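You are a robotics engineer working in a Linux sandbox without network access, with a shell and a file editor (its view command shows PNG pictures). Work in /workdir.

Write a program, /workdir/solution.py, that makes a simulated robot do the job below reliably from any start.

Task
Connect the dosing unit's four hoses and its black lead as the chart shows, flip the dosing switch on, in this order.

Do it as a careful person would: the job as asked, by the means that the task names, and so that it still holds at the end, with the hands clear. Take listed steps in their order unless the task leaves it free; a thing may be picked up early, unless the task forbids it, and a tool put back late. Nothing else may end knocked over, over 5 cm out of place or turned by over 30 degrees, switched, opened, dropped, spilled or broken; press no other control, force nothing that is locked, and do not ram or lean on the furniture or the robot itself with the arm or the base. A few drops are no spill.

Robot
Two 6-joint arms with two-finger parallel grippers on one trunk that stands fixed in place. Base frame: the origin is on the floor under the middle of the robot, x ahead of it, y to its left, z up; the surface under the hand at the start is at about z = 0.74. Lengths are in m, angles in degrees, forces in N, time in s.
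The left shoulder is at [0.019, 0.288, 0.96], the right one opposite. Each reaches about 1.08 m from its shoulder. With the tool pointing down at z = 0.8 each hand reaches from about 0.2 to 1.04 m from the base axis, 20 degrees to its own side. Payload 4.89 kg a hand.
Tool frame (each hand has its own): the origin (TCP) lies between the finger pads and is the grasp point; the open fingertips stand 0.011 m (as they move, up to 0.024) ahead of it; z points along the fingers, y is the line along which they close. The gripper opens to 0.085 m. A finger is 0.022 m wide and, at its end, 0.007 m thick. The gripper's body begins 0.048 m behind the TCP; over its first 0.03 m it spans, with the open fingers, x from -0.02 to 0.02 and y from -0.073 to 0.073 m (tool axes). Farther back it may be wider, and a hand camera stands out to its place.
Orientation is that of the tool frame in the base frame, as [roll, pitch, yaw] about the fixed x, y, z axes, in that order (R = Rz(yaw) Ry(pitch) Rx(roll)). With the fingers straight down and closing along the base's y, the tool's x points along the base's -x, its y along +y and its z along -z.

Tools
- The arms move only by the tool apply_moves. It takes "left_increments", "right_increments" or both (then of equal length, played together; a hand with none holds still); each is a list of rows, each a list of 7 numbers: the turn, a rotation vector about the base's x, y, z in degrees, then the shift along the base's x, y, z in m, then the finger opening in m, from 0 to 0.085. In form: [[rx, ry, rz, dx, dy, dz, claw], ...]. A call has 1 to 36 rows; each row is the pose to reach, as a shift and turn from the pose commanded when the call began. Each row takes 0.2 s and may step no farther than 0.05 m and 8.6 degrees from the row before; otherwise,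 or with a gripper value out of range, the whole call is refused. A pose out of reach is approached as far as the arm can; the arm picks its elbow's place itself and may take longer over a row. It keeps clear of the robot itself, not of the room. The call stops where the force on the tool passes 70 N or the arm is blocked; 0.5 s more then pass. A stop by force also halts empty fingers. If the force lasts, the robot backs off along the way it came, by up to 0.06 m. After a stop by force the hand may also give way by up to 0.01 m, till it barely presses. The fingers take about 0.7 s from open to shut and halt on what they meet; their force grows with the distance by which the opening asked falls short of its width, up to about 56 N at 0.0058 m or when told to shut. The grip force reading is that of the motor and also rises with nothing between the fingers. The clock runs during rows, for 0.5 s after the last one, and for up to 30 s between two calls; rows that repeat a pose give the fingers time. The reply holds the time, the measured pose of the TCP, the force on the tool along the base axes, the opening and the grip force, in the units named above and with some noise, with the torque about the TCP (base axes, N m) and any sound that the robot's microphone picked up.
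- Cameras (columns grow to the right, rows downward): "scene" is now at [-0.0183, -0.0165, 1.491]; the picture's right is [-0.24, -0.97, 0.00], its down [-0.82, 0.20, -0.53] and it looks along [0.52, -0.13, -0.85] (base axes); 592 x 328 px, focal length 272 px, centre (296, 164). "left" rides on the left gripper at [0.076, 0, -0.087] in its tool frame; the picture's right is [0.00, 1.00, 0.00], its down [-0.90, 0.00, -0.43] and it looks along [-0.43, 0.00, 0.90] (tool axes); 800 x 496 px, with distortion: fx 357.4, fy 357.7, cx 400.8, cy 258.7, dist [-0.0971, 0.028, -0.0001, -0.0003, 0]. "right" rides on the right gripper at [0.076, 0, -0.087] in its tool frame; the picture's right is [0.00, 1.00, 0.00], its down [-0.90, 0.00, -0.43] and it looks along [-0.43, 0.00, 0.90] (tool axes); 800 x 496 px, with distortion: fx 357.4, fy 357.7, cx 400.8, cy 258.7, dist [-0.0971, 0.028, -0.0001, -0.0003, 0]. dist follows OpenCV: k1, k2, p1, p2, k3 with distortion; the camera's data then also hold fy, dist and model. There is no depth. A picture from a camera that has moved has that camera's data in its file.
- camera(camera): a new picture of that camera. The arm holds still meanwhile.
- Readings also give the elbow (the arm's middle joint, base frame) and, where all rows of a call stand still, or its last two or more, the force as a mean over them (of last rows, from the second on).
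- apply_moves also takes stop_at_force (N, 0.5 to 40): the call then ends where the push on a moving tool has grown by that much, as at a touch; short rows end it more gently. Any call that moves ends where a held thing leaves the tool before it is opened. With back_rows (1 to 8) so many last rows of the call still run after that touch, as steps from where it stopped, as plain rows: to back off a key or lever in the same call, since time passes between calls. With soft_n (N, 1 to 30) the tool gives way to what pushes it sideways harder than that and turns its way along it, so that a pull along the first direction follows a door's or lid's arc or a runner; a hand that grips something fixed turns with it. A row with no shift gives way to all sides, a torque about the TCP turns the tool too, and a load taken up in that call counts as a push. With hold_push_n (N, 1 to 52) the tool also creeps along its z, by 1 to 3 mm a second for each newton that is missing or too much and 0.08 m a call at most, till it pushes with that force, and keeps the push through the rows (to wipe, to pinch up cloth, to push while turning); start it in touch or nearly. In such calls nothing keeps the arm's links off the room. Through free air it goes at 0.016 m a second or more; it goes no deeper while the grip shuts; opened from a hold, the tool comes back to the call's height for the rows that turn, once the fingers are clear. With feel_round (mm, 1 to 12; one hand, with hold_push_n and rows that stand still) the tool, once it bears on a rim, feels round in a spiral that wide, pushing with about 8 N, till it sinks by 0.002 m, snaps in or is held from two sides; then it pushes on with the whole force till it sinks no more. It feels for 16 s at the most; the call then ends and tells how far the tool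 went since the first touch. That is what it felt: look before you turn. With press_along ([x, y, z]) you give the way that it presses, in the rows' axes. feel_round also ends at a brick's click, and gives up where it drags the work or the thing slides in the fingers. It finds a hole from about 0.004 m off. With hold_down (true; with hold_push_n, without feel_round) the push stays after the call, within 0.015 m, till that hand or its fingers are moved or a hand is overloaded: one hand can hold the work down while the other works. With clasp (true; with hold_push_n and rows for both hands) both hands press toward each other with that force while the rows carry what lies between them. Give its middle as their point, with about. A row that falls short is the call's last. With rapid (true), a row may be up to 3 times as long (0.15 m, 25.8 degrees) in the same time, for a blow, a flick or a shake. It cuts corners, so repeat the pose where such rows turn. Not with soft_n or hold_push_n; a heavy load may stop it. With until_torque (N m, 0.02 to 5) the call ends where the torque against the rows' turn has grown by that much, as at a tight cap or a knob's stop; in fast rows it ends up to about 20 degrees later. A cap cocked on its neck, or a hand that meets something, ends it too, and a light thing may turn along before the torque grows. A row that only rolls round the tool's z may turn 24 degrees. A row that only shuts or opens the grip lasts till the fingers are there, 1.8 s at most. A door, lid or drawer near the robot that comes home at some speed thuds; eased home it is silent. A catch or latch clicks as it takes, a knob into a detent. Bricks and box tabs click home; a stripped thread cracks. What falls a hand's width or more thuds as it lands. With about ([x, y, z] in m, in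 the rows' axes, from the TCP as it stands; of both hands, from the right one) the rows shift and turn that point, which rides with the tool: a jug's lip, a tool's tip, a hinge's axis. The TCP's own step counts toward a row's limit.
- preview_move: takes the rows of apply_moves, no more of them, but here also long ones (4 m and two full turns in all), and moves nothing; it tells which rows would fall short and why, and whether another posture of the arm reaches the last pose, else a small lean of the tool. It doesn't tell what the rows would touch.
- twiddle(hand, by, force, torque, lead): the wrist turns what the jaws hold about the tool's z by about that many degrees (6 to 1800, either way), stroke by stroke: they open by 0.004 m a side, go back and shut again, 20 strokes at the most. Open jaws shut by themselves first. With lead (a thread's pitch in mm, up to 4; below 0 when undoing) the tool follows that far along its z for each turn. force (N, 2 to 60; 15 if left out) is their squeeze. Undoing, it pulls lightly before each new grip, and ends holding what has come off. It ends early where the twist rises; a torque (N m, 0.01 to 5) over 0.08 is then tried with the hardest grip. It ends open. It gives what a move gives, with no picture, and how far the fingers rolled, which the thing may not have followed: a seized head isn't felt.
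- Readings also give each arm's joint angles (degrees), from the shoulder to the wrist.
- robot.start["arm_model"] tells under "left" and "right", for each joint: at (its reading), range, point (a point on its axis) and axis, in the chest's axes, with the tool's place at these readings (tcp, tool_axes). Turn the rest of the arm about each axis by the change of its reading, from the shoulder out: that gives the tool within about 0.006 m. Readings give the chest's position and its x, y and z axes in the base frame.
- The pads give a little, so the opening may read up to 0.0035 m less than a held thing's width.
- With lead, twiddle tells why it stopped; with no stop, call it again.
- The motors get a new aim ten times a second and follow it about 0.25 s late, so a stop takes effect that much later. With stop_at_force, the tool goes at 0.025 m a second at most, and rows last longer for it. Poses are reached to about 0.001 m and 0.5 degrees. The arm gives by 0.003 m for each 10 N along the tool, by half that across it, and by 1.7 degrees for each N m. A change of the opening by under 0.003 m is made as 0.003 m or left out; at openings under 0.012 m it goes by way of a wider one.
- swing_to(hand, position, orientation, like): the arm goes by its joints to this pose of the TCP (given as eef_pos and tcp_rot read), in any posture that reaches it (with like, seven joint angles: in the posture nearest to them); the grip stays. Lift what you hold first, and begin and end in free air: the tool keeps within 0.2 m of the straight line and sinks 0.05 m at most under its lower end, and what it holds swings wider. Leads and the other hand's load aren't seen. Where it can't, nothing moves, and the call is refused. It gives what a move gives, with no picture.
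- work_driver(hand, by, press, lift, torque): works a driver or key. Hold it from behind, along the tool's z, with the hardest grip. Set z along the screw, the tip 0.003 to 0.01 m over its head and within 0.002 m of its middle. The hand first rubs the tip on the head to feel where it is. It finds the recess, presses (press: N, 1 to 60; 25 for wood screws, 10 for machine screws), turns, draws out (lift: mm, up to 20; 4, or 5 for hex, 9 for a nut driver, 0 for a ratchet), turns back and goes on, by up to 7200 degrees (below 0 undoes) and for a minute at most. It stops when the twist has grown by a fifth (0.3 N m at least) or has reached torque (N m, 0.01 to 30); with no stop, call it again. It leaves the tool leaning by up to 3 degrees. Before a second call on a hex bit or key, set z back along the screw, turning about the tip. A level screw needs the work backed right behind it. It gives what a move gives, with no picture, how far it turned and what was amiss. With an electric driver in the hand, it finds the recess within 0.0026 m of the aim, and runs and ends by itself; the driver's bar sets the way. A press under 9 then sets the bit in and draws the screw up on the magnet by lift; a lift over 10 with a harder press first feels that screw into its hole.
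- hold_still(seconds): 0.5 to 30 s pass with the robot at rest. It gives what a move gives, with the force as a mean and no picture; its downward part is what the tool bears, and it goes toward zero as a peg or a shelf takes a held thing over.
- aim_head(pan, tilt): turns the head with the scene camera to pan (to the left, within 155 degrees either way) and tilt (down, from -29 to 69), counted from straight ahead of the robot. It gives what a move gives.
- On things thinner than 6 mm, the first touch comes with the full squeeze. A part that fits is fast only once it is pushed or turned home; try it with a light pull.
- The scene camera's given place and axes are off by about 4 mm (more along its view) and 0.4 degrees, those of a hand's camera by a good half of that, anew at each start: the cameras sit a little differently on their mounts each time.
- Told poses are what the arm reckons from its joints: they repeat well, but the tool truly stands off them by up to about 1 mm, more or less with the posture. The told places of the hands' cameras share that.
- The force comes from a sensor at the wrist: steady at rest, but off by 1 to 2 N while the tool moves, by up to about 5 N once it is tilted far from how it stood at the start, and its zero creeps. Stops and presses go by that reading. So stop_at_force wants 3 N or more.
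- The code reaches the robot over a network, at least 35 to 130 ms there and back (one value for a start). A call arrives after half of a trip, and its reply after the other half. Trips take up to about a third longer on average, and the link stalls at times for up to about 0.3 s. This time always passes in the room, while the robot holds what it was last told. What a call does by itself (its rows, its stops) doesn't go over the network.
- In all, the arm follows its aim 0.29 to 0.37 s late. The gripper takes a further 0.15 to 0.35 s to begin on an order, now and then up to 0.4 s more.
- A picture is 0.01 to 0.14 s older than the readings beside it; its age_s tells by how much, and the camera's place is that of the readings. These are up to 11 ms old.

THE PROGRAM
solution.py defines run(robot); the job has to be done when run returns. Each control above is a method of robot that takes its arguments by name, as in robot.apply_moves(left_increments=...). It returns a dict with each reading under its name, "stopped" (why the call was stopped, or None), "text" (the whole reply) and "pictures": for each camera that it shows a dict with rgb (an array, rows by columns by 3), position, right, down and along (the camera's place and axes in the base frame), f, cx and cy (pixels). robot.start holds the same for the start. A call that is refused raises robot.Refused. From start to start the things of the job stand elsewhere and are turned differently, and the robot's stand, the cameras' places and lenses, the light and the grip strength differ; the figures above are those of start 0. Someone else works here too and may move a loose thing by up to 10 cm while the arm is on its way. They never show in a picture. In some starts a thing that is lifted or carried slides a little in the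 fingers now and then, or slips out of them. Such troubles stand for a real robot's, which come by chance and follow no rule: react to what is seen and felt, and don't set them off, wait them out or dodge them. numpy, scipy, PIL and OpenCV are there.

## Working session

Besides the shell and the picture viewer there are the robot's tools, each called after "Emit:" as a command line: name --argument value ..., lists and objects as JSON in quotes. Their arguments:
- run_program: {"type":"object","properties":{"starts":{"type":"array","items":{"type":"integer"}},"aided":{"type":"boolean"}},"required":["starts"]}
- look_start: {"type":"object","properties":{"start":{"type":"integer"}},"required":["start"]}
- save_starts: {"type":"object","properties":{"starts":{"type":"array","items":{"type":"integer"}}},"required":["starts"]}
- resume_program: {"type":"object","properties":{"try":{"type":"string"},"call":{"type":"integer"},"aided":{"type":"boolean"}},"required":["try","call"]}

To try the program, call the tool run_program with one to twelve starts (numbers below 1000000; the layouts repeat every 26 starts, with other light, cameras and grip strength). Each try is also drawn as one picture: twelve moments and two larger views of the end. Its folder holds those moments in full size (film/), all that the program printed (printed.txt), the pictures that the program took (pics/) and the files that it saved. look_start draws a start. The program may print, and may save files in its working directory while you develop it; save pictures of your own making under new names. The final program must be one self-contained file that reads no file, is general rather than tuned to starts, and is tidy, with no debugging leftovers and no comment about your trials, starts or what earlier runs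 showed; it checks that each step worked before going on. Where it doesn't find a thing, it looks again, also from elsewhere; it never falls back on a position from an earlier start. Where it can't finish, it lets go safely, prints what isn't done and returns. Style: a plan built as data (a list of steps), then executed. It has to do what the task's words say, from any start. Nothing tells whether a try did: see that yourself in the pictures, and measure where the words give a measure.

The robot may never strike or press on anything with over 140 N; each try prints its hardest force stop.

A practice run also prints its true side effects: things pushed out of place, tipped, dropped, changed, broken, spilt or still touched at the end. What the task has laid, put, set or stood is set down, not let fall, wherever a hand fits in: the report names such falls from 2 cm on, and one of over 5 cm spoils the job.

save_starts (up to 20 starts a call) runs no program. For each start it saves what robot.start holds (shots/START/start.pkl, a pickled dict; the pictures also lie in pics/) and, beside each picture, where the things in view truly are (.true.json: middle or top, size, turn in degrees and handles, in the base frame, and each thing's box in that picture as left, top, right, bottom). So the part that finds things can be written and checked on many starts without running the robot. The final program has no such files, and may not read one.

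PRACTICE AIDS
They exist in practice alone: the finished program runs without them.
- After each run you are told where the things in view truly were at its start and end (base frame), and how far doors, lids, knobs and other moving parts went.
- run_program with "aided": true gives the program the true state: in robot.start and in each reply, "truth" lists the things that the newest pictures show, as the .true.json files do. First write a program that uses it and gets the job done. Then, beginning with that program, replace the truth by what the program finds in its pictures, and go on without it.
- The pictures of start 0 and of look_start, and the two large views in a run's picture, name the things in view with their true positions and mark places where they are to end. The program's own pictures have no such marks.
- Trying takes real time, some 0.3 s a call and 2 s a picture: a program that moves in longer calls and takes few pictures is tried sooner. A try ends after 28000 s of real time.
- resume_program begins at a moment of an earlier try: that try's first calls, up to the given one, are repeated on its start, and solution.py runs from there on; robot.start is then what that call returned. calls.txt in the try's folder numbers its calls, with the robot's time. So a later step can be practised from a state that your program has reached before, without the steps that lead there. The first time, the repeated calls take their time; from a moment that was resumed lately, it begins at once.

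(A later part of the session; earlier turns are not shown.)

```bash
cd /workdir && cat src/a_head.py src/b_vision.py
```

```text
"""Connect a dosing unit's four hoses and its probe lead as its chart shows, then switch it on."""
from dataclasses import dataclass

import cv2
import numpy as np
from scipy.spatial.transform import Rotation

X, Y, Z = np.eye(3)

# The bench and the things on it (m).
TABLE = 0.74
TABLE_DEPTH = 0.285            # free top between the fronts of the boxes and the near edge
BODY_RADIUS = 0.0085           # of a coupling or plug, which is held by its body
TUBE_RADIUS = {'red': 0.0035, 'blue': 0.0035, 'black': 0.0025}
COLLAR_END = 0.0235            # from the middle of the body back to where the tube begins
BODY_END = 0.0135              # from the middle of the body to either of its ends
TIP = {'red': 0.0275, 'blue': 0.0275, 'black': 0.0435}
CLEAR_END = {'red': 0.45, 'blue': 0.45, 'black': 0.55}     # the least clarity that counts as seen
HOSE_LENGTH = 0.42
HOSE_COUNT = {'red': 2, 'blue': 2, 'black': 1}
LYING = TABLE + BODY_RADIUS
SOCKET_HEIGHT = TABLE + 0.0445
DISC_RADIUS = 0.013

# Each socket's colour and its distance to the left of the dosing switch.
SOCKETS = {
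    'detergent pack OUT': ('red', 0.408),
    'rinse aid pack OUT': ('blue', 0.307),
    'detergent IN': ('red', 0.208),
    'detergent OUT': ('red', 0.160),
    'rinse aid IN': ('blue', 0.103),
    'rinse aid OUT': ('blue', 0.055),
    'unit PROBE': ('black', 0.0),
    'injector WASH': ('red', -0.091),
    'injector RINSE': ('blue', -0.146),
    'injector PROBE': ('black', -0.201),
}
PACKS = ('detergent pack OUT', 'rinse aid pack OUT')
PACK_WIDTH = 0.096
FIXED_SPAN = (-0.24, 0.25)     # of the injector and the dosing unit, to the left of the switch
SWITCH_BACK = 0.061            # from the unit's front to the switch's pivot
SWITCH_BASE, SWITCH_TOP = TABLE + 0.11, TABLE + 0.128
SWITCH_ON = 90.0               # the yaw that its stripe points at when it is on

# The hands.
HANDS = ('left', 'right')
SIDE = {'left': 1, 'right': -1}
WIDE_OPEN = 0.085
AJAR = 0.03
FINGER_TIP = np.array([0.0, 0.0, 0.0235])     # of nearly shut fingers, in tool axes
FINGER_WIDTH = 0.022
TILT = 23.0                    # lean away from the nose that keeps the gripper off the tall packs
NOSE = np.array([-np.cos(np.radians(TILT)), 0.0, np.sin(np.radians(TILT))])     # in tool axes
SEAT = np.array([-0.0057, 0.0, 0.0230])       # the middle of a held body, in tool axes
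TRAVEL_HEIGHT = TABLE + 0.21
NEAREST_WRIST, FARTHEST_WRIST = 0.287, 0.89
NEAREST_TO_TRUNK = 0.24


class Trouble(Exception):
    """A step has not worked out; the job looks again and tries anew."""


class Impasse(Exception):
    """A step has failed in a way that trying anew cannot mend."""


def unit(vector):
    return vector / np.linalg.norm(vector, axis=-1, keepdims=True)


def heading(yaw):
    """The level unit vectors that point at these angles (degrees) from the base's x."""
    angle = np.radians(yaw)
    return np.stack([np.cos(angle), np.sin(angle), np.zeros_like(angle)], axis=-1)


def yaw_of(vector):
    return np.degrees(np.arctan2(vector[1], vector[0]))


def at_height(point, z):
    return np.array([point[0], point[1], z])


# ---------------------------------------------------------------- pictures

class View:
    """A hand camera's picture, with the means to look up points of the room in it."""

    FINGER_ROW = 0.1           # below this slope from the camera's axis the fingers hide the room

    def __init__(self, picture, shift=0.0):
        self.eye = np.array(picture['position'], float) + shift
        self.axes = np.array([picture[name] for name in ('right', 'down', 'along')], float)
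        self.focal = np.array([picture['f'], picture.get('fy', picture['f'])], float)
        self.centre = np.array([picture['cx'], picture['cy']], float)
        self.dist = np.array(picture.get('dist', np.zeros(5)), float)
        rgb = cv2.GaussianBlur(np.asarray(picture['rgb'], np.float32), (0, 0), 0.6)
        pixels = rgb.reshape(-1, 3)[::7]
        grey = np.ptp(pixels, axis=1) < 0.35 * pixels.max(axis=1)
        cast = np.median(pixels[grey], axis=0) + 1 if grey.any() else np.ones(3)
        r, g, b = np.moveaxis(rgb * (cast.mean() / cast).astype(np.float32), 2, 0)
        dark = -np.log(np.maximum(np.maximum(r, g), b) + 8)
        self.layers = {
            'red': np.clip((r - np.maximum(g, b)) / (r + 20), 0, 1),
            'blue': np.clip((b - np.maximum(r, 0.6 * g)) / (b + 20), 0, 1),
            'black': 1.5 * dark - 0.75 * cv2.GaussianBlur(dark, (0, 0), 5),
            'white': 0.7 * np.log(np.minimum(np.minimum(r, g), b) + 20),
        }

    def slopes(self, points):
        local = (points - self.eye) @ self.axes.T
        return local[..., :2] / np.maximum(local[..., 2:], 1e-3)

    def project(self, points):
        slopes = np.clip(self.slopes(points), -3, 3)
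        x, y = slopes[..., 0], slopes[..., 1]
        k1, k2, p1, p2, k3 = self.dist
        r2 = x * x + y * y
        radial = 1 + r2 * (k1 + r2 * (k2 + r2 * k3))
        bent = np.stack([x * radial + 2 * p1 * x * y + p2 * (r2 + 2 * x * x),
                         y * radial + 2 * p2 * x * y + p1 * (r2 + 2 * y * y)], axis=-1)
        return bent * self.focal + self.centre

    def sees(self, points):
        pixel = self.project(points)
        size = np.array(self.layers['red'].shape[::-1])
        inside = ((pixel > 2) & (pixel < size - 3)).all(axis=-1)
        return inside & (self.slopes(points)[..., 1] < self.FINGER_ROW)

    def sample(self, layer, points):
        """The values of a layer at a two-dimensional array of points."""
        return cv2.remap(self.layers[layer], self.project(points).astype(np.float32), None,
                         cv2.INTER_LINEAR, borderMode=cv2.BORDER_REPLICATE)

    def margin(self, point, stage):
        """How far to either side of an edge to look, from a coarse stage (0) to the finest (1)."""
        finest = max(1.4 * np.linalg.norm(point - self.eye) / self.focal[0], 0.0011)
        return 0.003 + stage * (finest - 0.003)


def disc(diameter):
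    return cv2.getStructuringElement(cv2.MORPH_ELLIPSE, (diameter, diameter))


def maximise(score, spreads, rounds, count=240):
    """Search round zero for the offsets that score(offsets, stage) likes best, coarse to fine."""
    random = np.random.default_rng(0)
    best, spread = np.zeros(len(spreads)), np.array(spreads, float)
    for stage in np.linspace(0, 1, rounds):
        trials = best + spread * random.standard_normal((count, len(best)))
        trials[0] = best
        elite = trials[np.argsort(-score(trials, stage))[:count // 12]]
        best, spread = elite.mean(axis=0), 0.35 * spread + 0.8 * elite.std(axis=0)
    return best, float(score(best[None], 1.0)[0])


def camera_shift(sightings):
    """How far a camera sits off its told place (tool axes), from where its open fingers show."""
    tip, half, gap, thick = 0.011, 0.0105, WIDE_OPEN / 2, 0.007
    edges = []
    for way in (-1, 1):
        edges += [(half, way * (gap + y), tip - 0.0003, 0.8, 0, 0.6) for y in (0.002, 0.0035, 0.005)]
        edges += [(x, way * gap, tip, 0, -0.9 * way, 0.45) for x in np.linspace(-0.007, 0.007, 4)]
        edges += [(-half, way * gap, z, -0.6, -0.8 * way, 0) for z in np.linspace(-0.022, 0.007, 5)]
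        edges += [(half, way * (gap + thick), z, 0.3, 0.95 * way, 0) for z in (0.005, 0.007, 0.009)]
    points, outward = np.split(np.array(edges), 2, axis=1)

    def score(shifts):
        steps = [view.sample('black', pose.to_base(points - shifts[:, None] - 0.0005 * outward))
                 - view.sample('black', pose.to_base(points - shifts[:, None] + 0.0005 * outward))
                 for view, pose in sightings]
        return np.tanh(np.array(steps) / 1.5).mean(axis=(0, 2))

    span = np.arange(-0.009, 0.0091, 0.0006)
    grid = np.stack(np.meshgrid(span, span, span + 0.0015), axis=-1).reshape(-1, 3)
    start = grid[np.argmax(score(grid))]
    offset, clarity = maximise(lambda offsets, _: score(start + offsets), [0.0005] * 3, 4)
    return start + offset if clarity > 0.25 else np.zeros(3)


# ---------------------------------------------------------------- sockets and switch

def socket_score(view, colour, centres, margin):
    """How well a disc with a dark hole, facing the robot, shows at each of these centres."""
    angles = np.radians(np.arange(0, 360, 15))
    ring = np.outer(np.cos(angles), Y) + np.outer(np.sin(angles), Z)

    def circle(layer, radius):
        return view.sample(layer, centres[:, None] + radius * ring)

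    rim = circle(colour, DISC_RADIUS - margin) - circle(colour, DISC_RADIUS + margin)
    if colour == 'black':
        return np.tanh(rim / 0.35).mean(axis=1)
    hole = circle(colour, 0.0085) - circle(colour, 0.003)
    return 0.8 * np.tanh(rim / 0.5).mean(axis=1) + 0.2 * np.tanh(hole / 0.4).mean(axis=1)


def fit_socket(view, colour, guess, reach):
    """The socket's mouth within reach of the guess, and how clearly it shows."""
    steps = np.arange(-reach, reach + 1e-6, 0.002)
    grid = guess + (steps[:, None, None] * X + steps[None, :, None] * Y).reshape(-1, 3)
    start = grid[np.argmax(socket_score(view, colour, grid, 0.003))]

    def score(offsets, stage):
        return socket_score(view, colour, start + offsets @ [X, Y], view.margin(start, stage))

    offset, clarity = maximise(score, [0.002, 0.0015], 5, 120)
    return start + offset @ [X, Y], clarity


def find_row(views):
    """The point of the boxes' fronts under the switch, from the pattern of coloured sockets."""
    step = 0.003
    xs, ys = np.arange(0.3, 0.9, step), np.arange(-0.8, 0.7, step)
    grid = np.stack(np.broadcast_arrays(xs[:, None], ys[None], SOCKET_HEIGHT), axis=-1)
    clarity = {}
    for colour in ('red', 'blue'):
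        clarity[colour] = np.zeros(grid.shape[:2], np.float32)
        for view in views:
            near = cv2.dilate(view.sample(colour, grid), disc(7)) > 0.3
            rows, columns = np.nonzero(near & view.sees(grid))
            for part in np.array_split(np.arange(len(rows)), len(rows) // 8000 + 1):
                if len(part):
                    cells = rows[part], columns[part]
                    found = socket_score(view, colour, grid[cells], 0.003)
                    clarity[colour][cells] = np.maximum(clarity[colour][cells], found)
        clarity[colour] = cv2.dilate(clarity[colour], disc(3))
    fixed = [socket for name, socket in SOCKETS.items() if name not in PACKS and socket[0] != 'black']
    pattern = np.mean([np.roll(clarity[colour], -round(left / step), axis=1)
                       for colour, left in fixed], axis=0)
    pattern = cv2.GaussianBlur(pattern, (0, 0), 0.8)
    cell = np.unravel_index(np.argmax(pattern), pattern.shape)
    return grid[cell] if pattern[cell] > 0.3 else None


def fit_switch(view, guess):
    """The rotary switch near the guess: its pivot, the yaw of its stripe, and how clearly it shows."""
    rim = heading(np.r_[-135:-44:15, 45:136:15])
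    stripe = np.linspace(0.008, 0.02, 6)[:, None] * X + (SWITCH_TOP - SWITCH_BASE) * Z
    dark = np.concatenate([0.0148 * rim, stripe + 0.0037 * Y, stripe - 0.0037 * Y])
    light = np.concatenate([0.0182 * rim, stripe, stripe])
    steps = np.arange(-0.008, 0.0081, 0.001)
    dx, dy, yaws = (values.ravel() for values in np.meshgrid(steps, steps, np.arange(-12, 103, 3)))
    pivots = at_height(guess, SWITCH_BASE) + np.outer(dx, X) + np.outer(dy, Y)
    axes = Rotation.from_euler('z', -yaws[:, None], degrees=True).as_matrix()
    step = view.sample('white', pivots[:, None] + light @ axes) - view.sample('white', pivots[:, None] + dark @ axes)
    scores = np.tanh(step / 0.7).mean(axis=1)
    best = scores > scores.max() - 0.02
    return pivots[best].mean(axis=0), yaws[best].mean(), scores.max()


# ---------------------------------------------------------------- couplings and plugs

def edge_model(colour):
    """The edges of a coupling or plug, as groups of points: (layer, sign of the step, halo, points).

    A point is: place along the axis, radius when seen from behind, radius when seen from ahead,
    angle round the axis from the line of sight, and the way across the edge (sideways, lengthways).
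    A sign of 0 stands for an edge that may be lighter or darker than what lies beside it.
    The halo is a strip outside the edge that is passed over, since the thing's shadow lies there.
    """
    def side(first, last, count, radius, ways=(-1, 1)):
        return [(s, radius, radius, 90 * way, way, 0)
                for s in np.linspace(first, last, count) for way in ways]

    def rim(s, behind, ahead, angles, way):
        return [(s, behind, ahead, angle, 0, way) for angle in angles]

    body, collar, nose, pin = BODY_RADIUS - 0.0002, 0.00525, 0.00475, 0.00275
    tube, halo = TUBE_RADIUS[colour], 0.003 * (colour == 'black')
    groups = [(colour, 1, halo, side(-0.011, 0.011, 7, body, [way])) for way in (-1, 1)]
    if colour == 'black':
        groups += [(colour, 1, halo, side(-0.0225, -0.019, 2, collar) + side(-0.040, -0.029, 3, tube)
                    + rim(BODY_END, body, -body, (-60, -45, 45, 60), 1)),
                   (colour, 1, 0, rim(BODY_END + 0.001, body, pin, (-8, 0, 8), 1)),
                   (colour, 0, 0, side(0.022, 0.041, 5, pin) + rim(TIP[colour], pin, -pin, (0,), 1))]
    else:
        groups += [(colour, 1, 0, side(-0.036, -0.029, 3, tube) + rim(-COLLAR_END, tube, collar, (-15, 15), 1)),
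                   (colour, 1, 0, rim(BODY_END, body, nose, (-20, 0, 20), 1)),
                   (colour, 1, 0, rim(-BODY_END, collar, body, (-25, 0, 25), -1)),
                   ('white', 0, 0, side(-0.022, -0.018, 2, collar) + side(0.0195, 0.0245, 2, nose)
                    + rim(-BODY_END, collar, body, (-15, 15), 1) + rim(BODY_END, body, nose, (-10, 10), 1))]
    return [(*group, np.array(points).T) for *group, points in groups]


EDGES = {colour: edge_model(colour) for colour in TIP}


@dataclass(eq=False)
class End:
    """A coupling or plug: the middle of its body, the way its nose points, how clearly it shows."""
    colour: str
    centre: np.ndarray
    axis: np.ndarray
    clarity: float = 0.0

    def overlaps(self, other):
        return np.linalg.norm(self.centre - other.centre) < 0.015


def end_score(view, edges, centres, axes, margin):
    """How well these edges of a coupling or plug show at each of these poses."""
    sight = unit(view.eye - centres)
    across = unit(np.cross(axes, sight))
    facing = np.cross(across, axes)
    slant = np.sum(axes * sight, axis=1, keepdims=True)
    stretch = 1 / np.maximum(np.sqrt(1 - slant ** 2), 0.4)
    merits = []
    for layer, sign, halo, (s, behind, ahead, angle, sideways, lengthways) in edges:
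        radius = np.where(slant < 0, behind, ahead)
        middle = (centres[:, None] + s[:, None] * axes[:, None]
                  + (radius * np.sin(np.radians(angle)))[..., None] * across[:, None]
                  + (radius * np.cos(np.radians(angle)))[..., None] * facing[:, None])
        out = sideways[:, None] * across[:, None] + lengthways[:, None] * (stretch * axes)[:, None]
        step = view.sample(layer, middle - margin * out) - view.sample(layer, middle + (margin + halo) * out)
        merits.append(np.tanh((step if sign else np.abs(step)) / 0.35).mean(axis=1))
    return 0.6 * np.mean(merits, axis=0) + 0.4 * np.min(merits, axis=0)


def fit_end(view, guess):
    """Refine the pose of an end that lies on the table."""
    def poses(offsets):
        return guess.centre + offsets[:, :2] @ [X, Y], heading(yaw_of(guess.axis) + offsets[:, 2])

    def score(offsets, stage):
        return end_score(view, EDGES[guess.colour], *poses(offsets), view.margin(guess.centre, stage))

    offset, clarity = maximise(score, [0.002, 0.002, 6], 8)
    centres, axes = poses(offset[None])
    return End(guess.colour, centres[0], axes[0], clarity)


def search_ends(view, colour, near, yaws, reach):
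    """The end that fits best on the table within reach of a point, at one of these yaws.

    If it fits almost as well the other way round, that is given too.
    """
    steps = np.arange(-reach, reach + 1e-6, 0.003)
    dx, dy, yaw = (values.ravel() for values in np.meshgrid(steps, steps, yaws))
    centres = at_height(near, LYING) + np.outer(dx, X) + np.outer(dy, Y)
    scores = end_score(view, EDGES[colour], centres, heading(yaw), 0.003)
    best = np.argmax(scores)
    if scores[best] < 0.35:
        return [End(colour, centres[best], heading(yaw[best]))]
    reverse = np.where(heading(yaw) @ heading(yaw[best]) < 0, scores, -1)
    cells = [best, np.argmax(reverse)] if reverse.max() > scores[best] - 0.3 else [best]
    ends = [fit_end(view, End(colour, centres[k], heading(yaw[k]))) for k in cells]
    return [end for end in ends if end.clarity > max(other.clarity for other in ends) - 0.15]


def find_end(view, guess):
    """The end on the table that was last seen as the guess, now from close by."""
    end, = search_ends(view, guess.colour, guess.centre, yaw_of(guess.axis) + np.arange(-24, 25, 6), 0.015)
    log('find_end', guess.colour, end.centre, end.centre - guess.centre, round(yaw_of(end.axis)), '%.2f' % end.clarity)
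    if end.clarity < CLEAR_END[end.colour]:
        raise Trouble(f'an end of a {end.colour} hose is no longer where it lay')
    return end


def held_pitch(view, colour, pose):
    """How far a held end has turned up or down in the fingers (degrees), from where its rims show."""
    rims = [('black', 1, -0.012, 0.0083, (-40, -20, 0, 20, 40))]
    if colour == 'black':
        rims += [('white', -1, BODY_END, 0.0078, (-60, -45, -30, -8, 0, 8, 30, 45, 60))]
    else:
        rims += [(colour, 1, -0.021, 0.0035, (-30, 0, 30)), (colour, 1, BODY_END, 0.0078, (-10, 0, 10)),
                 ('white', 1, -0.012, 0.0047, (-50, -25, 0, 25, 50))]
    edges = [(layer, 1, 0, np.array([(s, radius, radius, angle, 0, way) for angle in angles]).T)
             for layer, way, s, radius, angles in rims]
    pitches, slides = (values.reshape(-1, 1) for values in
                       np.meshgrid(np.arange(-25, 36), np.arange(-0.008, 0.0081, 0.0005)))
    axes = pose.turn.apply(Rotation.from_euler('y', pitches, degrees=True).apply(NOSE))
    scores = end_score(view, edges, pose.to_base(SEAT) + slides * axes, axes, 0.0008)
    return pitches[scores > scores.max() - 0.03].mean()


def plugged_clarity(view, colour, mouth):
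    """How clearly the body and the tube of an end show sticking out of this socket."""
    steps = np.arange(-0.005, 0.0051, 0.001)
    centres = mouth - BODY_END * X + (steps[:, None, None] * X + steps[None, :, None] * Y).reshape(-1, 3)
    return end_score(view, EDGES[colour][:3], centres, np.tile(X, (len(centres), 1)), 0.002).max()


def fit_tube(view, colour, point, axis):
    """The middle and the direction of a tube that passes near the point, and how clearly it shows."""
    side = np.cross(Z, axis)
    along = np.linspace(-0.015, 0.015, 9)[:, None]

    def score(offsets, stage):
        middles = point + along * axis + (offsets[:, :1] + offsets[:, 1:] * along.T)[..., None] * side
        inner = view.sample(colour, middles)
        return np.min([np.tanh((inner - view.sample(colour, middles + way * 0.006 * side)) / 0.35).mean(axis=1)
                       for way in (-1, 1)], axis=0) - 20 * np.abs(offsets[:, 0])

    (shift, slope), clarity = maximise(score, [0.003, 0.1], 5)
    return point + shift * side, unit(axis + slope * side), clarity


# ---------------------------------------------------------------- the table top

@dataclass(eq=False)
class Hose:
    """A loose hose or lead: the course of its tube from right to left, and its ends if they show."""
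    colour: str
    path: np.ndarray
    ends: dict

    @classmethod
    def along(cls, path, first, last=None):
        if path[0, 1] > path[-1, 1]:
            return cls(first.colour, path[::-1], {'right': last, 'left': first})
        return cls(first.colour, path, {'right': first, 'left': last})

    @property
    def outline(self):
        """Discs (x, y, radius) that together cover it as seen from above."""
        discs = [(*point[:2], TUBE_RADIUS[self.colour]) for point in self.path]
        for end in filter(None, self.ends.values()):
            discs += [(*(end.centre + s * end.axis)[:2], BODY_RADIUS if abs(s) < BODY_END else 0.005)
                      for s in np.arange(-COLLAR_END, TIP[self.colour], 0.004)]
        return np.array(discs)

    def gap(self, other):
        own, others = self.outline[:, None], other.outline
        return np.min(np.linalg.norm((own - others)[..., :2], axis=-1) - (own + others)[..., 2])


class TableMap:
    """The top of the table as the given views show it, and the hoses that lie on it."""

    STEP = 0.0015

    def __init__(self, views, row, free):
        """free(points) tells where on the table a loose hose can lie."""
        self.views = views
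        self.origin = np.array([row[0] - TABLE_DEPTH - 0.04, row[1] - 0.34, TABLE + 0.003])
        rows, columns = np.mgrid[:round(0.52 / self.STEP), :round((1.33 - self.origin[1]) / self.STEP)]
        self.grid = self.origin + self.STEP * (rows[..., None] * X + columns[..., None] * Y)
        distances = np.array([np.where(view.sees(self.grid),
                                       np.linalg.norm(self.grid - view.eye, axis=-1), np.inf)
                              for view in views])
        self.source = distances.argmin(axis=0)
        self.valid = np.isfinite(distances.min(axis=0)) & free(self.grid)
        self.tubes, self.bodies = {}, {}
        for colour in TIP:
            layers = [view.sample(colour, self.grid) for view in views]
            self.tubes[colour] = self.merge(
                [np.tanh(cv2.morphologyEx(layer, cv2.MORPH_TOPHAT, disc(11)) / 0.35) for layer in layers])
            self.bodies[colour] = self.merge(
                [cv2.erode(cv2.morphologyEx(layer, cv2.MORPH_TOPHAT, disc(23)), disc(7)) for layer in layers])
        coloured = cv2.dilate(np.maximum(self.tubes['red'], self.tubes['blue']), disc(5))
        self.tubes['black'] *= 1 - 0.7 * coloured
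        self.bodies['black'] *= np.maximum(self.bodies['red'], self.bodies['blue']) < 0.1

    def merge(self, maps):
        return np.where(self.valid, np.choose(self.source, maps), 0).astype(np.float32)

    def lookup(self, values, points):
        cells = np.rint((points - self.origin)[..., :2] / self.STEP).astype(int)
        cells = np.clip(cells, 0, np.array(values.shape) - 1)
        return values[cells[..., 0], cells[..., 1]]

    def ends(self, colour):
        """All ends of this colour that show, the clearest first."""
        thick = cv2.GaussianBlur(self.bodies[colour], (0, 0), 1.5)
        peaks = np.argwhere((thick == cv2.dilate(thick, disc(13))) & (thick > 0.15))
        peaks = sorted(map(tuple, peaks), key=lambda cell: -thick[cell])[:30]
        found = [end for cell in peaks for view in self.views if view.sees(self.grid[cell])
                 for end in search_ends(view, colour, self.grid[cell], np.arange(0, 360, 12), 0.012)]
        ends = []
        for end in sorted(found, key=lambda end: -end.clarity):
            if end.clarity > CLEAR_END[colour] and not any(
                    end.overlaps(other) and end.axis @ other.axis > -0.7 for other in ends):
                ends.append(end)
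        return ends

    def follow(self, end, others):
        """Follow the tube from an end. Gives its likeliest course and those to the other ends."""
        pace, turns = 0.006, np.arange(-21, 22, 7.0)
        paths = at_height(end.centre - COLLAR_END * end.axis, self.origin[2])[None, None]
        yaws, scores = np.array([yaw_of(-end.axis)]), np.zeros(1)
        likeliest, joins = (0.0, paths[0]), {}
        for count in range(1, round(1.12 * HOSE_LENGTH / pace)):
            parent, turn = (values.ravel() for values in np.meshgrid(np.arange(len(yaws)), turns))
            yaws = yaws[parent] + turn
            ahead = pace * heading(yaws)
            tips = paths[parent, -1] + ahead
            seen = np.mean([self.lookup(self.tubes[end.colour], tips - part * ahead)
                            for part in (0, 0.5)], axis=0)
            scores = scores[parent] + seen - 0.35 - 0.35 * (turn / turns[-1]) ** 2
            order = np.argsort(-scores)
            states = np.column_stack([tips[order, :2] / 0.002, yaws[order] / 10]).round()
            keep = order[np.sort(np.unique(states, axis=0, return_index=True)[1])[:300]]
            paths = np.concatenate([paths[parent[keep]], tips[keep, None]], axis=1)
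            yaws, scores = yaws[keep], scores[keep]
            if count * pace <= HOSE_LENGTH and scores[0] > likeliest[0]:
                likeliest = scores[0], paths[0]
            for other in others if count * pace > 0.88 * HOSE_LENGTH else ():
                gap = (paths[:, -1] - (other.centre - COLLAR_END * other.axis))[:, :2]
                meets = np.flatnonzero((np.linalg.norm(gap, axis=1) < 0.007)
                                       & (heading(yaws) @ other.axis > 0.75))
                if len(meets):
                    merit = scores[meets[0]] / count - 3 * abs(count * pace - HOSE_LENGTH)
                    if merit > joins.get(other, (0.0,))[0]:
                        joins[other] = merit, paths[meets[0]]
        return likeliest[1], joins

    def hoses(self, counts, ignore):
        """The loose hoses, so many of each colour at most; ignore(end) leaves ends out."""
        ends = {colour: self.ends(colour) for colour in TIP}
        ends['black'] = [plug for plug in ends['black'] if all(
            np.linalg.norm(plug.centre - end.centre - part * end.axis) > 0.0135
            for end in ends['red'] + ends['blue'] for part in (-0.03, -0.015, 0, 0.015))][:8]
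        return [hose for colour, count in counts.items() if count for hose in self.join(
            [end for end in ends[colour] if not ignore(end)])[:count]]

    def join(self, ends):
        """Pair ends of one colour up by their tubes; the surest hoses come first."""
        traces = {end: self.follow(end, [other for other in ends if other is not end]) for end in ends}
        options = [(1 + merit * end.clarity * other.clarity, path, end, other)
                   for end in ends for other, (merit, path) in traces[end][1].items()]
        options += [(end.clarity * min(len(path) / 40, 1), path, end) for end, (path, _) in traces.items()
                    if end.clarity > CLEAR_END[end.colour] + 0.22 and len(path) > 8]
        hoses, taken = [], []
        for _, path, *pair in sorted(options, key=lambda option: -option[0]):
            if not any(end.overlaps(other) for end in pair for other in taken):
                taken += pair
                hoses.append(Hose.along(path, *pair))
        return hoses

    def lies_under(self, hose, other):
        """Whether the other hose, of another colour, shows on top where the two cross."""
        if hose.colour == other.colour:
            return False
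        fine = np.concatenate([hose.path[:-1] + part * np.diff(hose.path, axis=0) for part in (0, 0.33, 0.67)])
        gaps = np.linalg.norm(fine[:, None, :2] - other.outline[:, :2], axis=-1).min(axis=1)
        crossings = fine[gaps < 0.0033]
        if not len(crossings):
            return False
        own, others = (0.5 if colour == 'black' else self.lookup(self.tubes[colour], crossings).mean()
                       for colour in (hose.colour, other.colour))
        return own < others

    def strays(self, hoses):
        """Discs on all that is red or blue and belongs to none of these hoses."""
        coloured = cv2.erode(np.maximum(self.tubes['red'], self.tubes['blue']), disc(3))[::2, ::2]
        points = self.grid[::2, ::2][coloured > 0.6][:, :2]
        for discs in (hose.outline for hose in hoses):
            gaps = np.linalg.norm(points[:, None] - discs[:, :2], axis=-1) - discs[:, 2]
            points = points[gaps.min(axis=1) > 0.005]
        return np.column_stack([points, np.full(len(points), 0.002)])
```

```bash
cd /workdir && cat src/c_motion.py src/e_plan.py src/z_dev.py
```

```text
# ---------------------------------------------------------------- the arms

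@dataclass(eq=False)
class Pose:
    """A tool pose. The fingers point down, tilted toward the yaw, and close across it."""
    position: np.ndarray
    yaw: float = 0.0
    tilt: float = 0.0
    roll: float = 0.0

    @property
    def turn(self):
        return (Rotation.from_euler('ZYX', [self.yaw, -self.tilt, self.roll], degrees=True)
                * Rotation.from_euler('y', 180, degrees=True))

    @property
    def angles(self):
        return np.array([self.yaw, self.tilt, self.roll])

    def to_base(self, points):
        return self.position + points @ self.turn.as_matrix().T

    def to_tool(self, points):
        return (points - self.position) @ self.turn.as_matrix()

    def shifted(self, shift):
        return Pose(self.position + shift, *self.angles)

    def raised_to(self, z):
        return Pose(at_height(self.position, z), *self.angles)

    def toward(self, other, part):
        return Pose(self.position + part * (other.position - self.position),
                    *(self.angles + part * (other.angles - self.angles)))


def holding(point, yaw, tilt=TILT, roll=0.0, seat=SEAT):
    """The tool pose, turned so, that has its seat (a place in tool axes) at this point."""
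    pose = Pose(np.zeros(3), yaw, tilt, roll)
    return pose.shifted(point - pose.to_base(seat))


def touching(point, yaw, tilt):
    """The tool pose at which the fingertips stand just clear of the table at this point."""
    height = TABLE + 0.001 + FINGER_WIDTH / 2 * np.sin(np.radians(abs(tilt)))
    return holding(at_height(point, height), yaw, tilt, seat=FINGER_TIP)


REST = {hand: Pose(np.array([0.40, SIDE[hand] * 0.50, TABLE + 0.29])) for hand in HANDS}


class Arms:
    """Both arms, moved by absolute poses, with their latest readings."""

    def __init__(self, robot):
        self.robot = robot
        self.state = robot.start
        self.opening = {hand: min(self.width(hand), WIDE_OPEN) for hand in HANDS}
        self.camera_shift = {hand: np.zeros(3) for hand in HANDS}
        self.base = {hand: np.array(robot.start['arm_model'][hand]['point'][0]) for hand in HANDS}
        self.heard = []

    def pose(self, hand):
        turn = (Rotation.from_euler('xyz', self.state[hand + '_tcp_rot'], degrees=True)
                * Rotation.from_euler('y', 180, degrees=True))
        yaw, pitch, roll = turn.as_euler('ZYX', degrees=True)
        return Pose(np.array(self.state[hand + '_eef_pos'], float), yaw, -pitch, roll)

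    def width(self, hand):
        return self.state[hand + '_grip_width']

    def force(self, hand):
        return np.array(self.state.get(hand + '_mean force', self.state[hand + '_force']), float)

    def wrist(self, hand, pose):
        """Where the wrist stands at this pose, seen from above and from the arm's base."""
        return (pose.to_base(-0.242 * Z) - self.base[hand])[:2]

    def skirt(self, hand, pose):
        """The pose, moved ahead as far as is needed to keep the wrist off the arm's own base."""
        ahead, aside = self.wrist(hand, pose)
        if abs(aside) >= NEAREST_WRIST:
            return pose
        return pose.shifted(max(np.sqrt(NEAREST_WRIST ** 2 - aside ** 2) - ahead, 0) * X)

    def reaches(self, hand, pose):
        return (NEAREST_WRIST < np.linalg.norm(self.wrist(hand, pose)) < FARTHEST_WRIST
                and pose.position[0] > NEAREST_TO_TRUNK)

    def holds(self, hand):
        return self.opening[hand] == 0 and self.width(hand) > 0.0015

    def look(self, hand):
        picture = self.robot.camera(camera=hand)['pictures'][hand]
        return View(picture, self.pose(hand).turn.apply(self.camera_shift[hand]))

    def play(self, rows, **options):
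        """One call of apply_moves; rows holds each moving hand's turns and shifts."""
        increments = {hand + '_increments': [[*map(float, row), self.opening[hand]] for row in steps]
                      for hand, steps in rows.items()}
        try:
            self.state = self.robot.apply_moves(**increments, **options)
        except self.robot.Refused as refusal:
            raise Trouble(f'a move was refused: {refusal}') from refusal
        self.heard += [line for line in self.state['text'].splitlines() if line.startswith('heard:')]
        return not self.state['stopped']

    def rows_to(self, hand, poses):
        start = self.pose(hand)
        back = start.turn.inv()
        return [[*(pose.turn * back).as_rotvec(degrees=True), *(pose.position - start.position)]
                for pose in poses]

    def follow(self, paths, pace=0.04, **options):
        """Move each hand through its poses, leg by leg together. Tells whether nothing stopped it."""
        def split(starts, goals):
            count = int(max(max(np.linalg.norm(goals[hand].position - start.position) / pace,
                                np.linalg.norm(goals[hand].angles - start.angles) / 7)
                            for hand, start in starts.items())) + 1
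            return [{hand: start.toward(goals[hand], (k + 1) / count) for hand, start in starts.items()}
                    for k in range(count)]

        stops = [{hand: self.pose(hand) for hand in paths}]
        for leg in range(max(map(len, paths.values()))):
            for stop in split(stops[-1], {hand: path[min(leg, len(path) - 1)] for hand, path in paths.items()}):
                stops += split(stops[-1], {hand: self.skirt(hand, pose) for hand, pose in stop.items()})
        tracks = {hand: [stop[hand] for stop in stops] for hand in paths}
        tracks = {hand: track[1:] + track[-1:] for hand, track in tracks.items()}
        while any(tracks.values()):
            count = min(next((k for k, pose in enumerate(track[:36])
                              if np.linalg.norm(pose.angles - self.pose(hand).angles) > 120), 36)
                        for hand, track in tracks.items())
            if not self.play({hand: self.rows_to(hand, track[:count]) for hand, track in tracks.items()},
                             **options):
                return False
            tracks = {hand: track[count:] for hand, track in tracks.items()}
        return True

    def move(self, paths, pace=0.04):
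        """Like follow, through what should be free air: not to arrive is a trouble."""
        free = self.follow(paths, pace)
        for hand, path in paths.items():
            miss = self.pose(hand).position - self.skirt(hand, path[-1]).position
            if not free or np.linalg.norm(miss) > 0.008:
                raise Trouble(f'the {hand} hand did not get where it was sent')

    def settle(self, hand, goal):
        """Bring a hand exactly to a pose close by, and to rest, so that its force reading is steady."""
        for _ in range(2):
            self.move({hand: [goal]}, 0.01)
        self.play({hand: [[0] * 6] * 2})

    def travel(self, goals):
        """Take empty hands to their goals, over everything that stands on the table."""
        paths = {}
        for hand, goal in goals.items():
            start = self.pose(hand)
            paths[hand] = [start.raised_to(max(start.position[2], TRAVEL_HEIGHT)),
                           goal.raised_to(max(goal.position[2], TRAVEL_HEIGHT)), goal]
        self.move(paths)

    def grip(self, hands, opening):
        self.opening.update(dict.fromkeys(hands, opening))
        self.play({hand: [[0] * 6] for hand in hands})

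    def lower(self, goals):
        """Bring open fingers down round what they are to take, gently for the last bit."""
        self.move({hand: [goal.shifted(0.022 * Z)] for hand, goal in goals.items()}, 0.02)
        self.follow({hand: [goal] for hand, goal in goals.items()}, 0.005, stop_at_force=6)
        for hand, goal in goals.items():
            log('down', hand, self.pose(hand).position - goal.position)
            if np.linalg.norm(self.pose(hand).position - goal.position) > 0.003:
                raise Trouble(f'something is in the way of the {hand} fingers')

    def close(self, hands, width):
        self.grip(hands, 0.0)
        for hand in hands:
            if not -0.0036 < self.width(hand) - width < 0.002:
                self.grip(hands, AJAR)
                raise Trouble(f'the {hand} fingers have not got what they were to take')

    def set_down(self, heights):
        """Lower these hands to their heights, or until what they hold meets something, and let go."""
        self.follow({hand: [self.pose(hand).raised_to(z)] for hand, z in heights.items()}, 0.005, stop_at_force=6)
        self.grip(heights, AJAR)

    def withdraw(self, hands):
        """Open these hands and draw them back along their fingers."""
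        self.grip(hands, AJAR)
        self.follow({hand: [self.pose(hand).shifted(self.pose(hand).turn.apply(-0.06 * Z))] for hand in hands}, 0.02)


# ---------------------------------------------------------------- the job

class Job:
    """What the steps of the plan do. Each checks its own result and raises Trouble if it is amiss."""

    def __init__(self, robot):
        self.arms = Arms(robot)
        self.bench = Bench(self.arms)
        self.sorter = Sorter(self.arms, self.bench)
        self.fitter = Fitter(self.arms, self.bench)

    def find_unit(self):
        self.bench.find_row()

    def connect(self, right, left):
        hose = self.sorter.lay_out(SOCKETS[right][0])
        if left in PACKS:
            self.bench.find_packs([left])
        self.fitter.connect(hose, {'right': right, 'left': left})
        self.sorter.tried.clear()
        log('CONNECTED', right)

    def check_ends(self):
        """See from above that an end sticks out of every socket."""
        arms, bench = self.arms, self.bench
        bench.mouths.update({name: bench.mouths[name] * [0, 1, 1] + bench.row * X for name in PACKS})
        unseen = set(SOCKETS)
        for aside, out in ((0.0, -0.05), (0.06, -0.03), (-0.06, 0.0)):
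            arms.travel({hand: Pose(bench.spot(left + aside, out, TRAVEL_HEIGHT + 0.02))
                         for hand, left in (('left', 0.27), ('right', -0.08))})
            for view in [arms.look(hand) for hand in HANDS]:
                log('plugged', [round(float(plugged_clarity(view, SOCKETS[name][0], bench.mouths[name])), 2) for name in SOCKETS])
                unseen -= {name for name in unseen
                           if plugged_clarity(view, SOCKETS[name][0], bench.mouths[name]) > 0.45}
            if not unseen:
                return
        raise Impasse('no end shows in ' + ', '.join(sorted(unseen)))

    def look_at_switch(self, yaw):
        """The switch's pivot and the yaw of its stripe, as seen with the hand turned to this yaw."""
        for height in (0.075, 0.11, 0.05):
            above = self.bench.spot(0, -SWITCH_BACK, SWITCH_TOP + height)
            self.arms.opening['right'] = AJAR
            self.arms.travel({'left': REST['left'], 'right': Pose(above, yaw)})
            pivot, stripe, clarity = fit_switch(self.arms.look('right'), above)
            log('switch', pivot - above, stripe, clarity)
            if clarity > 0.5:
                return pivot, stripe
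        raise Trouble('the switch is not to be seen')

    def switch_on(self):
        """Turn the bar with loose fingers, which leave it free to find its detent."""
        arms = self.arms
        pivot, stripe = self.look_at_switch(0)
        grasp = holding(pivot + 0.006 * Z, stripe, 0, seat=FINGER_TIP)
        arms.lower({'right': grasp})
        arms.grip(['right'], 0.016)
        arms.heard.clear()
        for beyond in (-3, 3, 7, 11):
            arms.follow({'right': [Pose(grasp.position, SWITCH_ON + beyond)]}, until_torque=0.8)
            if arms.heard and beyond > 0:
                break
        arms.withdraw(['right'])
        if self.look_at_switch(SWITCH_ON)[1] < SWITCH_ON - 7:
            raise Trouble('the switch does not point at ON')

    def clear_hands(self):
        self.arms.travel(REST)

    def stand_down(self):
        """Lay down what the hands still hold, and take them clear if they can go."""
        arms = self.arms
        try:
            for hand in filter(arms.holds, HANDS):
                arms.set_down({hand: holding(LYING * Z, 0).position[2]})
            self.clear_hands()
        except Trouble as trouble:
            print(f'The hands stay where they are, since {trouble}.')


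PLAN = [
    ('find the dosing unit', Job.find_unit, ()),
    ('detergent OUT to injector WASH', Job.connect, ('injector WASH', 'detergent OUT')),
    ('rinse aid OUT to injector RINSE', Job.connect, ('injector RINSE', 'rinse aid OUT')),
    ('rinse aid pack to rinse aid IN', Job.connect, ('rinse aid IN', 'rinse aid pack OUT')),
    ('detergent pack to detergent IN', Job.connect, ('detergent IN', 'detergent pack OUT')),
    ('probe lead from the unit to the injector', Job.connect, ('injector PROBE', 'unit PROBE')),
    ('see that all ends sit in their sockets', Job.check_ends, ()),
    ('turn the dosing switch on', Job.switch_on, ()),
    ('take the hands clear', Job.clear_hands, ()),
]
ATTEMPTS = 10


def carry_out(job, action, arguments):
    """Do one step of the plan, anew after each trouble."""
    for _ in range(ATTEMPTS):
        try:
            return action(job, *arguments)
        except Trouble as trouble:
            log('TROUBLE', trouble, job.arms.state['text'][-300:].replace('\n', ' | '))
            reason = trouble
    raise Impasse(reason)


def run(robot):
    robot = Spy(robot)
    job = Job(robot)
    for number, (_, action, arguments) in enumerate(PLAN[SKIP:]):
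        try:
            carry_out(job, action, arguments)
        except Impasse as impasse:
            job.stand_down()
            print(f'Stopped, since {impasse}. Not done:', '; '.join(step[0] for step in PLAN[number:]))
            return
    print('The hoses and the lead are connected and the dosing switch is on.')
    log('DONE', robot.n, job.arms.state['clock'], round(_time.time() - robot.t0), round(_time.process_time()))


import time as _time
np.set_printoptions(precision=4, suppress=True, linewidth=250)
_LOG = []
def log(*a):
    with open('log.txt', 'a') as f:
        f.write(' '.join(str(x) for x in a) + '\n')
_N = [0]
def draw(table, hoses):
    im = np.zeros(table.grid.shape[:2] + (3,), np.uint8)
    for k, v in enumerate(table.views):
        part = cv2.remap(v.rgb, v.project(table.grid).astype(np.float32), None, cv2.INTER_LINEAR)
        im[(table.source == k) & v.sees(table.grid)] = part[(table.source == k) & v.sees(table.grid)]
    im = np.ascontiguousarray(im[:, :, ::-1])
    px = lambda P: np.int32((np.atleast_2d(P) - table.origin)[:, 1::-1] / table.STEP)
    for k, h in enumerate(hoses):
        col = [(0, 255, 0), (255, 0, 255), (0, 255, 255), (255, 255, 0), (0, 140, 255)][k % 5]
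        cv2.polylines(im, [px(h.path)], False, col, 1)
        for e in filter(None,h.ends.values()):
            a, b = px(np.array([e.centre, e.centre + 0.035 * e.axis]))
            cv2.arrowedLine(im, tuple(map(int, a)), tuple(map(int, b)), col, 1)
            cv2.putText(im, '%.2f' % e.clarity, (int(a[0]) - 10, int(a[1]) - 9), 0, 0.35, col, 1)
    _N[0] += 1
    cv2.imwrite('map%02d.png' % _N[0], im)
    log('map', _N[0], [(h.colour, [(np.round(e.centre[:2], 3).tolist(), round(yaw_of(e.axis))) for e in filter(None,h.ends.values())]) for h in hoses])
_init = View.__init__
def _vinit(self, picture, shift=0.0):
    _init(self, picture, shift); self.rgb = np.asarray(picture['rgb'])
View.__init__ = _vinit
class Spy:
    def __init__(s, robot):
        s.robot = robot; s.start = {'arm_model': {h: {'point': [[0.06, SIDE[h]*0.42, 0.9]]} for h in HANDS}, **robot.start}; s.Refused = robot.Refused; s.n = 0; s.t0 = _time.time()
    def __getattr__(s, name):
        def call(**kw):
            s.n += 1
            if name == 'camera' and _time.time() - s.t0 > CAP:
                raise Impasse('dev cap')
            r = getattr(s.robot, name)(**kw)
            if name == 'camera':
                log('#%d camera %s' % (s.n, kw['camera'])); return r
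            hands = [h for h in HANDS if h + '_increments' in kw] or HANDS
            extra = [l for l in r['text'].split('\n') if l.startswith(('heard', 'stop'))]
            log('#%d t%.1f rt%.0f' % (s.n, r['clock'], _time.time() - s.t0), *['%s %s %s F%s w%s' % (h[0], r[h + '_eef_pos'], r[h + '_tcp_rot'], r[h + '_force'], r[h + '_grip_width']) for h in hands], *[e[:110] for e in extra])
            return r
        return call
_F = set()
def fault(fitter, hand, name):
    if not FAULTS: return
    k = sum(fitter.bench.loose.values())
    seed = int(abs(fitter.arms.robot.start['left_eef_pos'][0]) * 1e4) + int(fitter.arms.robot.start['pictures']['left']['f'] * 100)
    mode = (seed + k) % 4      # 0: left drops, 1: left fails holding, 2: right drops, 3: none
    if FAULTS == 'left': mode = 0
    if k in _F or mode == 3 or hand != ('right' if mode == 2 else 'left'): return
    _F.add(k)
    log('FAULT', mode, hand, name)
    if mode == 1: raise Trouble('injected')
    fitter.arms.grip([hand], AJAR); fitter.arms.grip([hand], 0.0)
```

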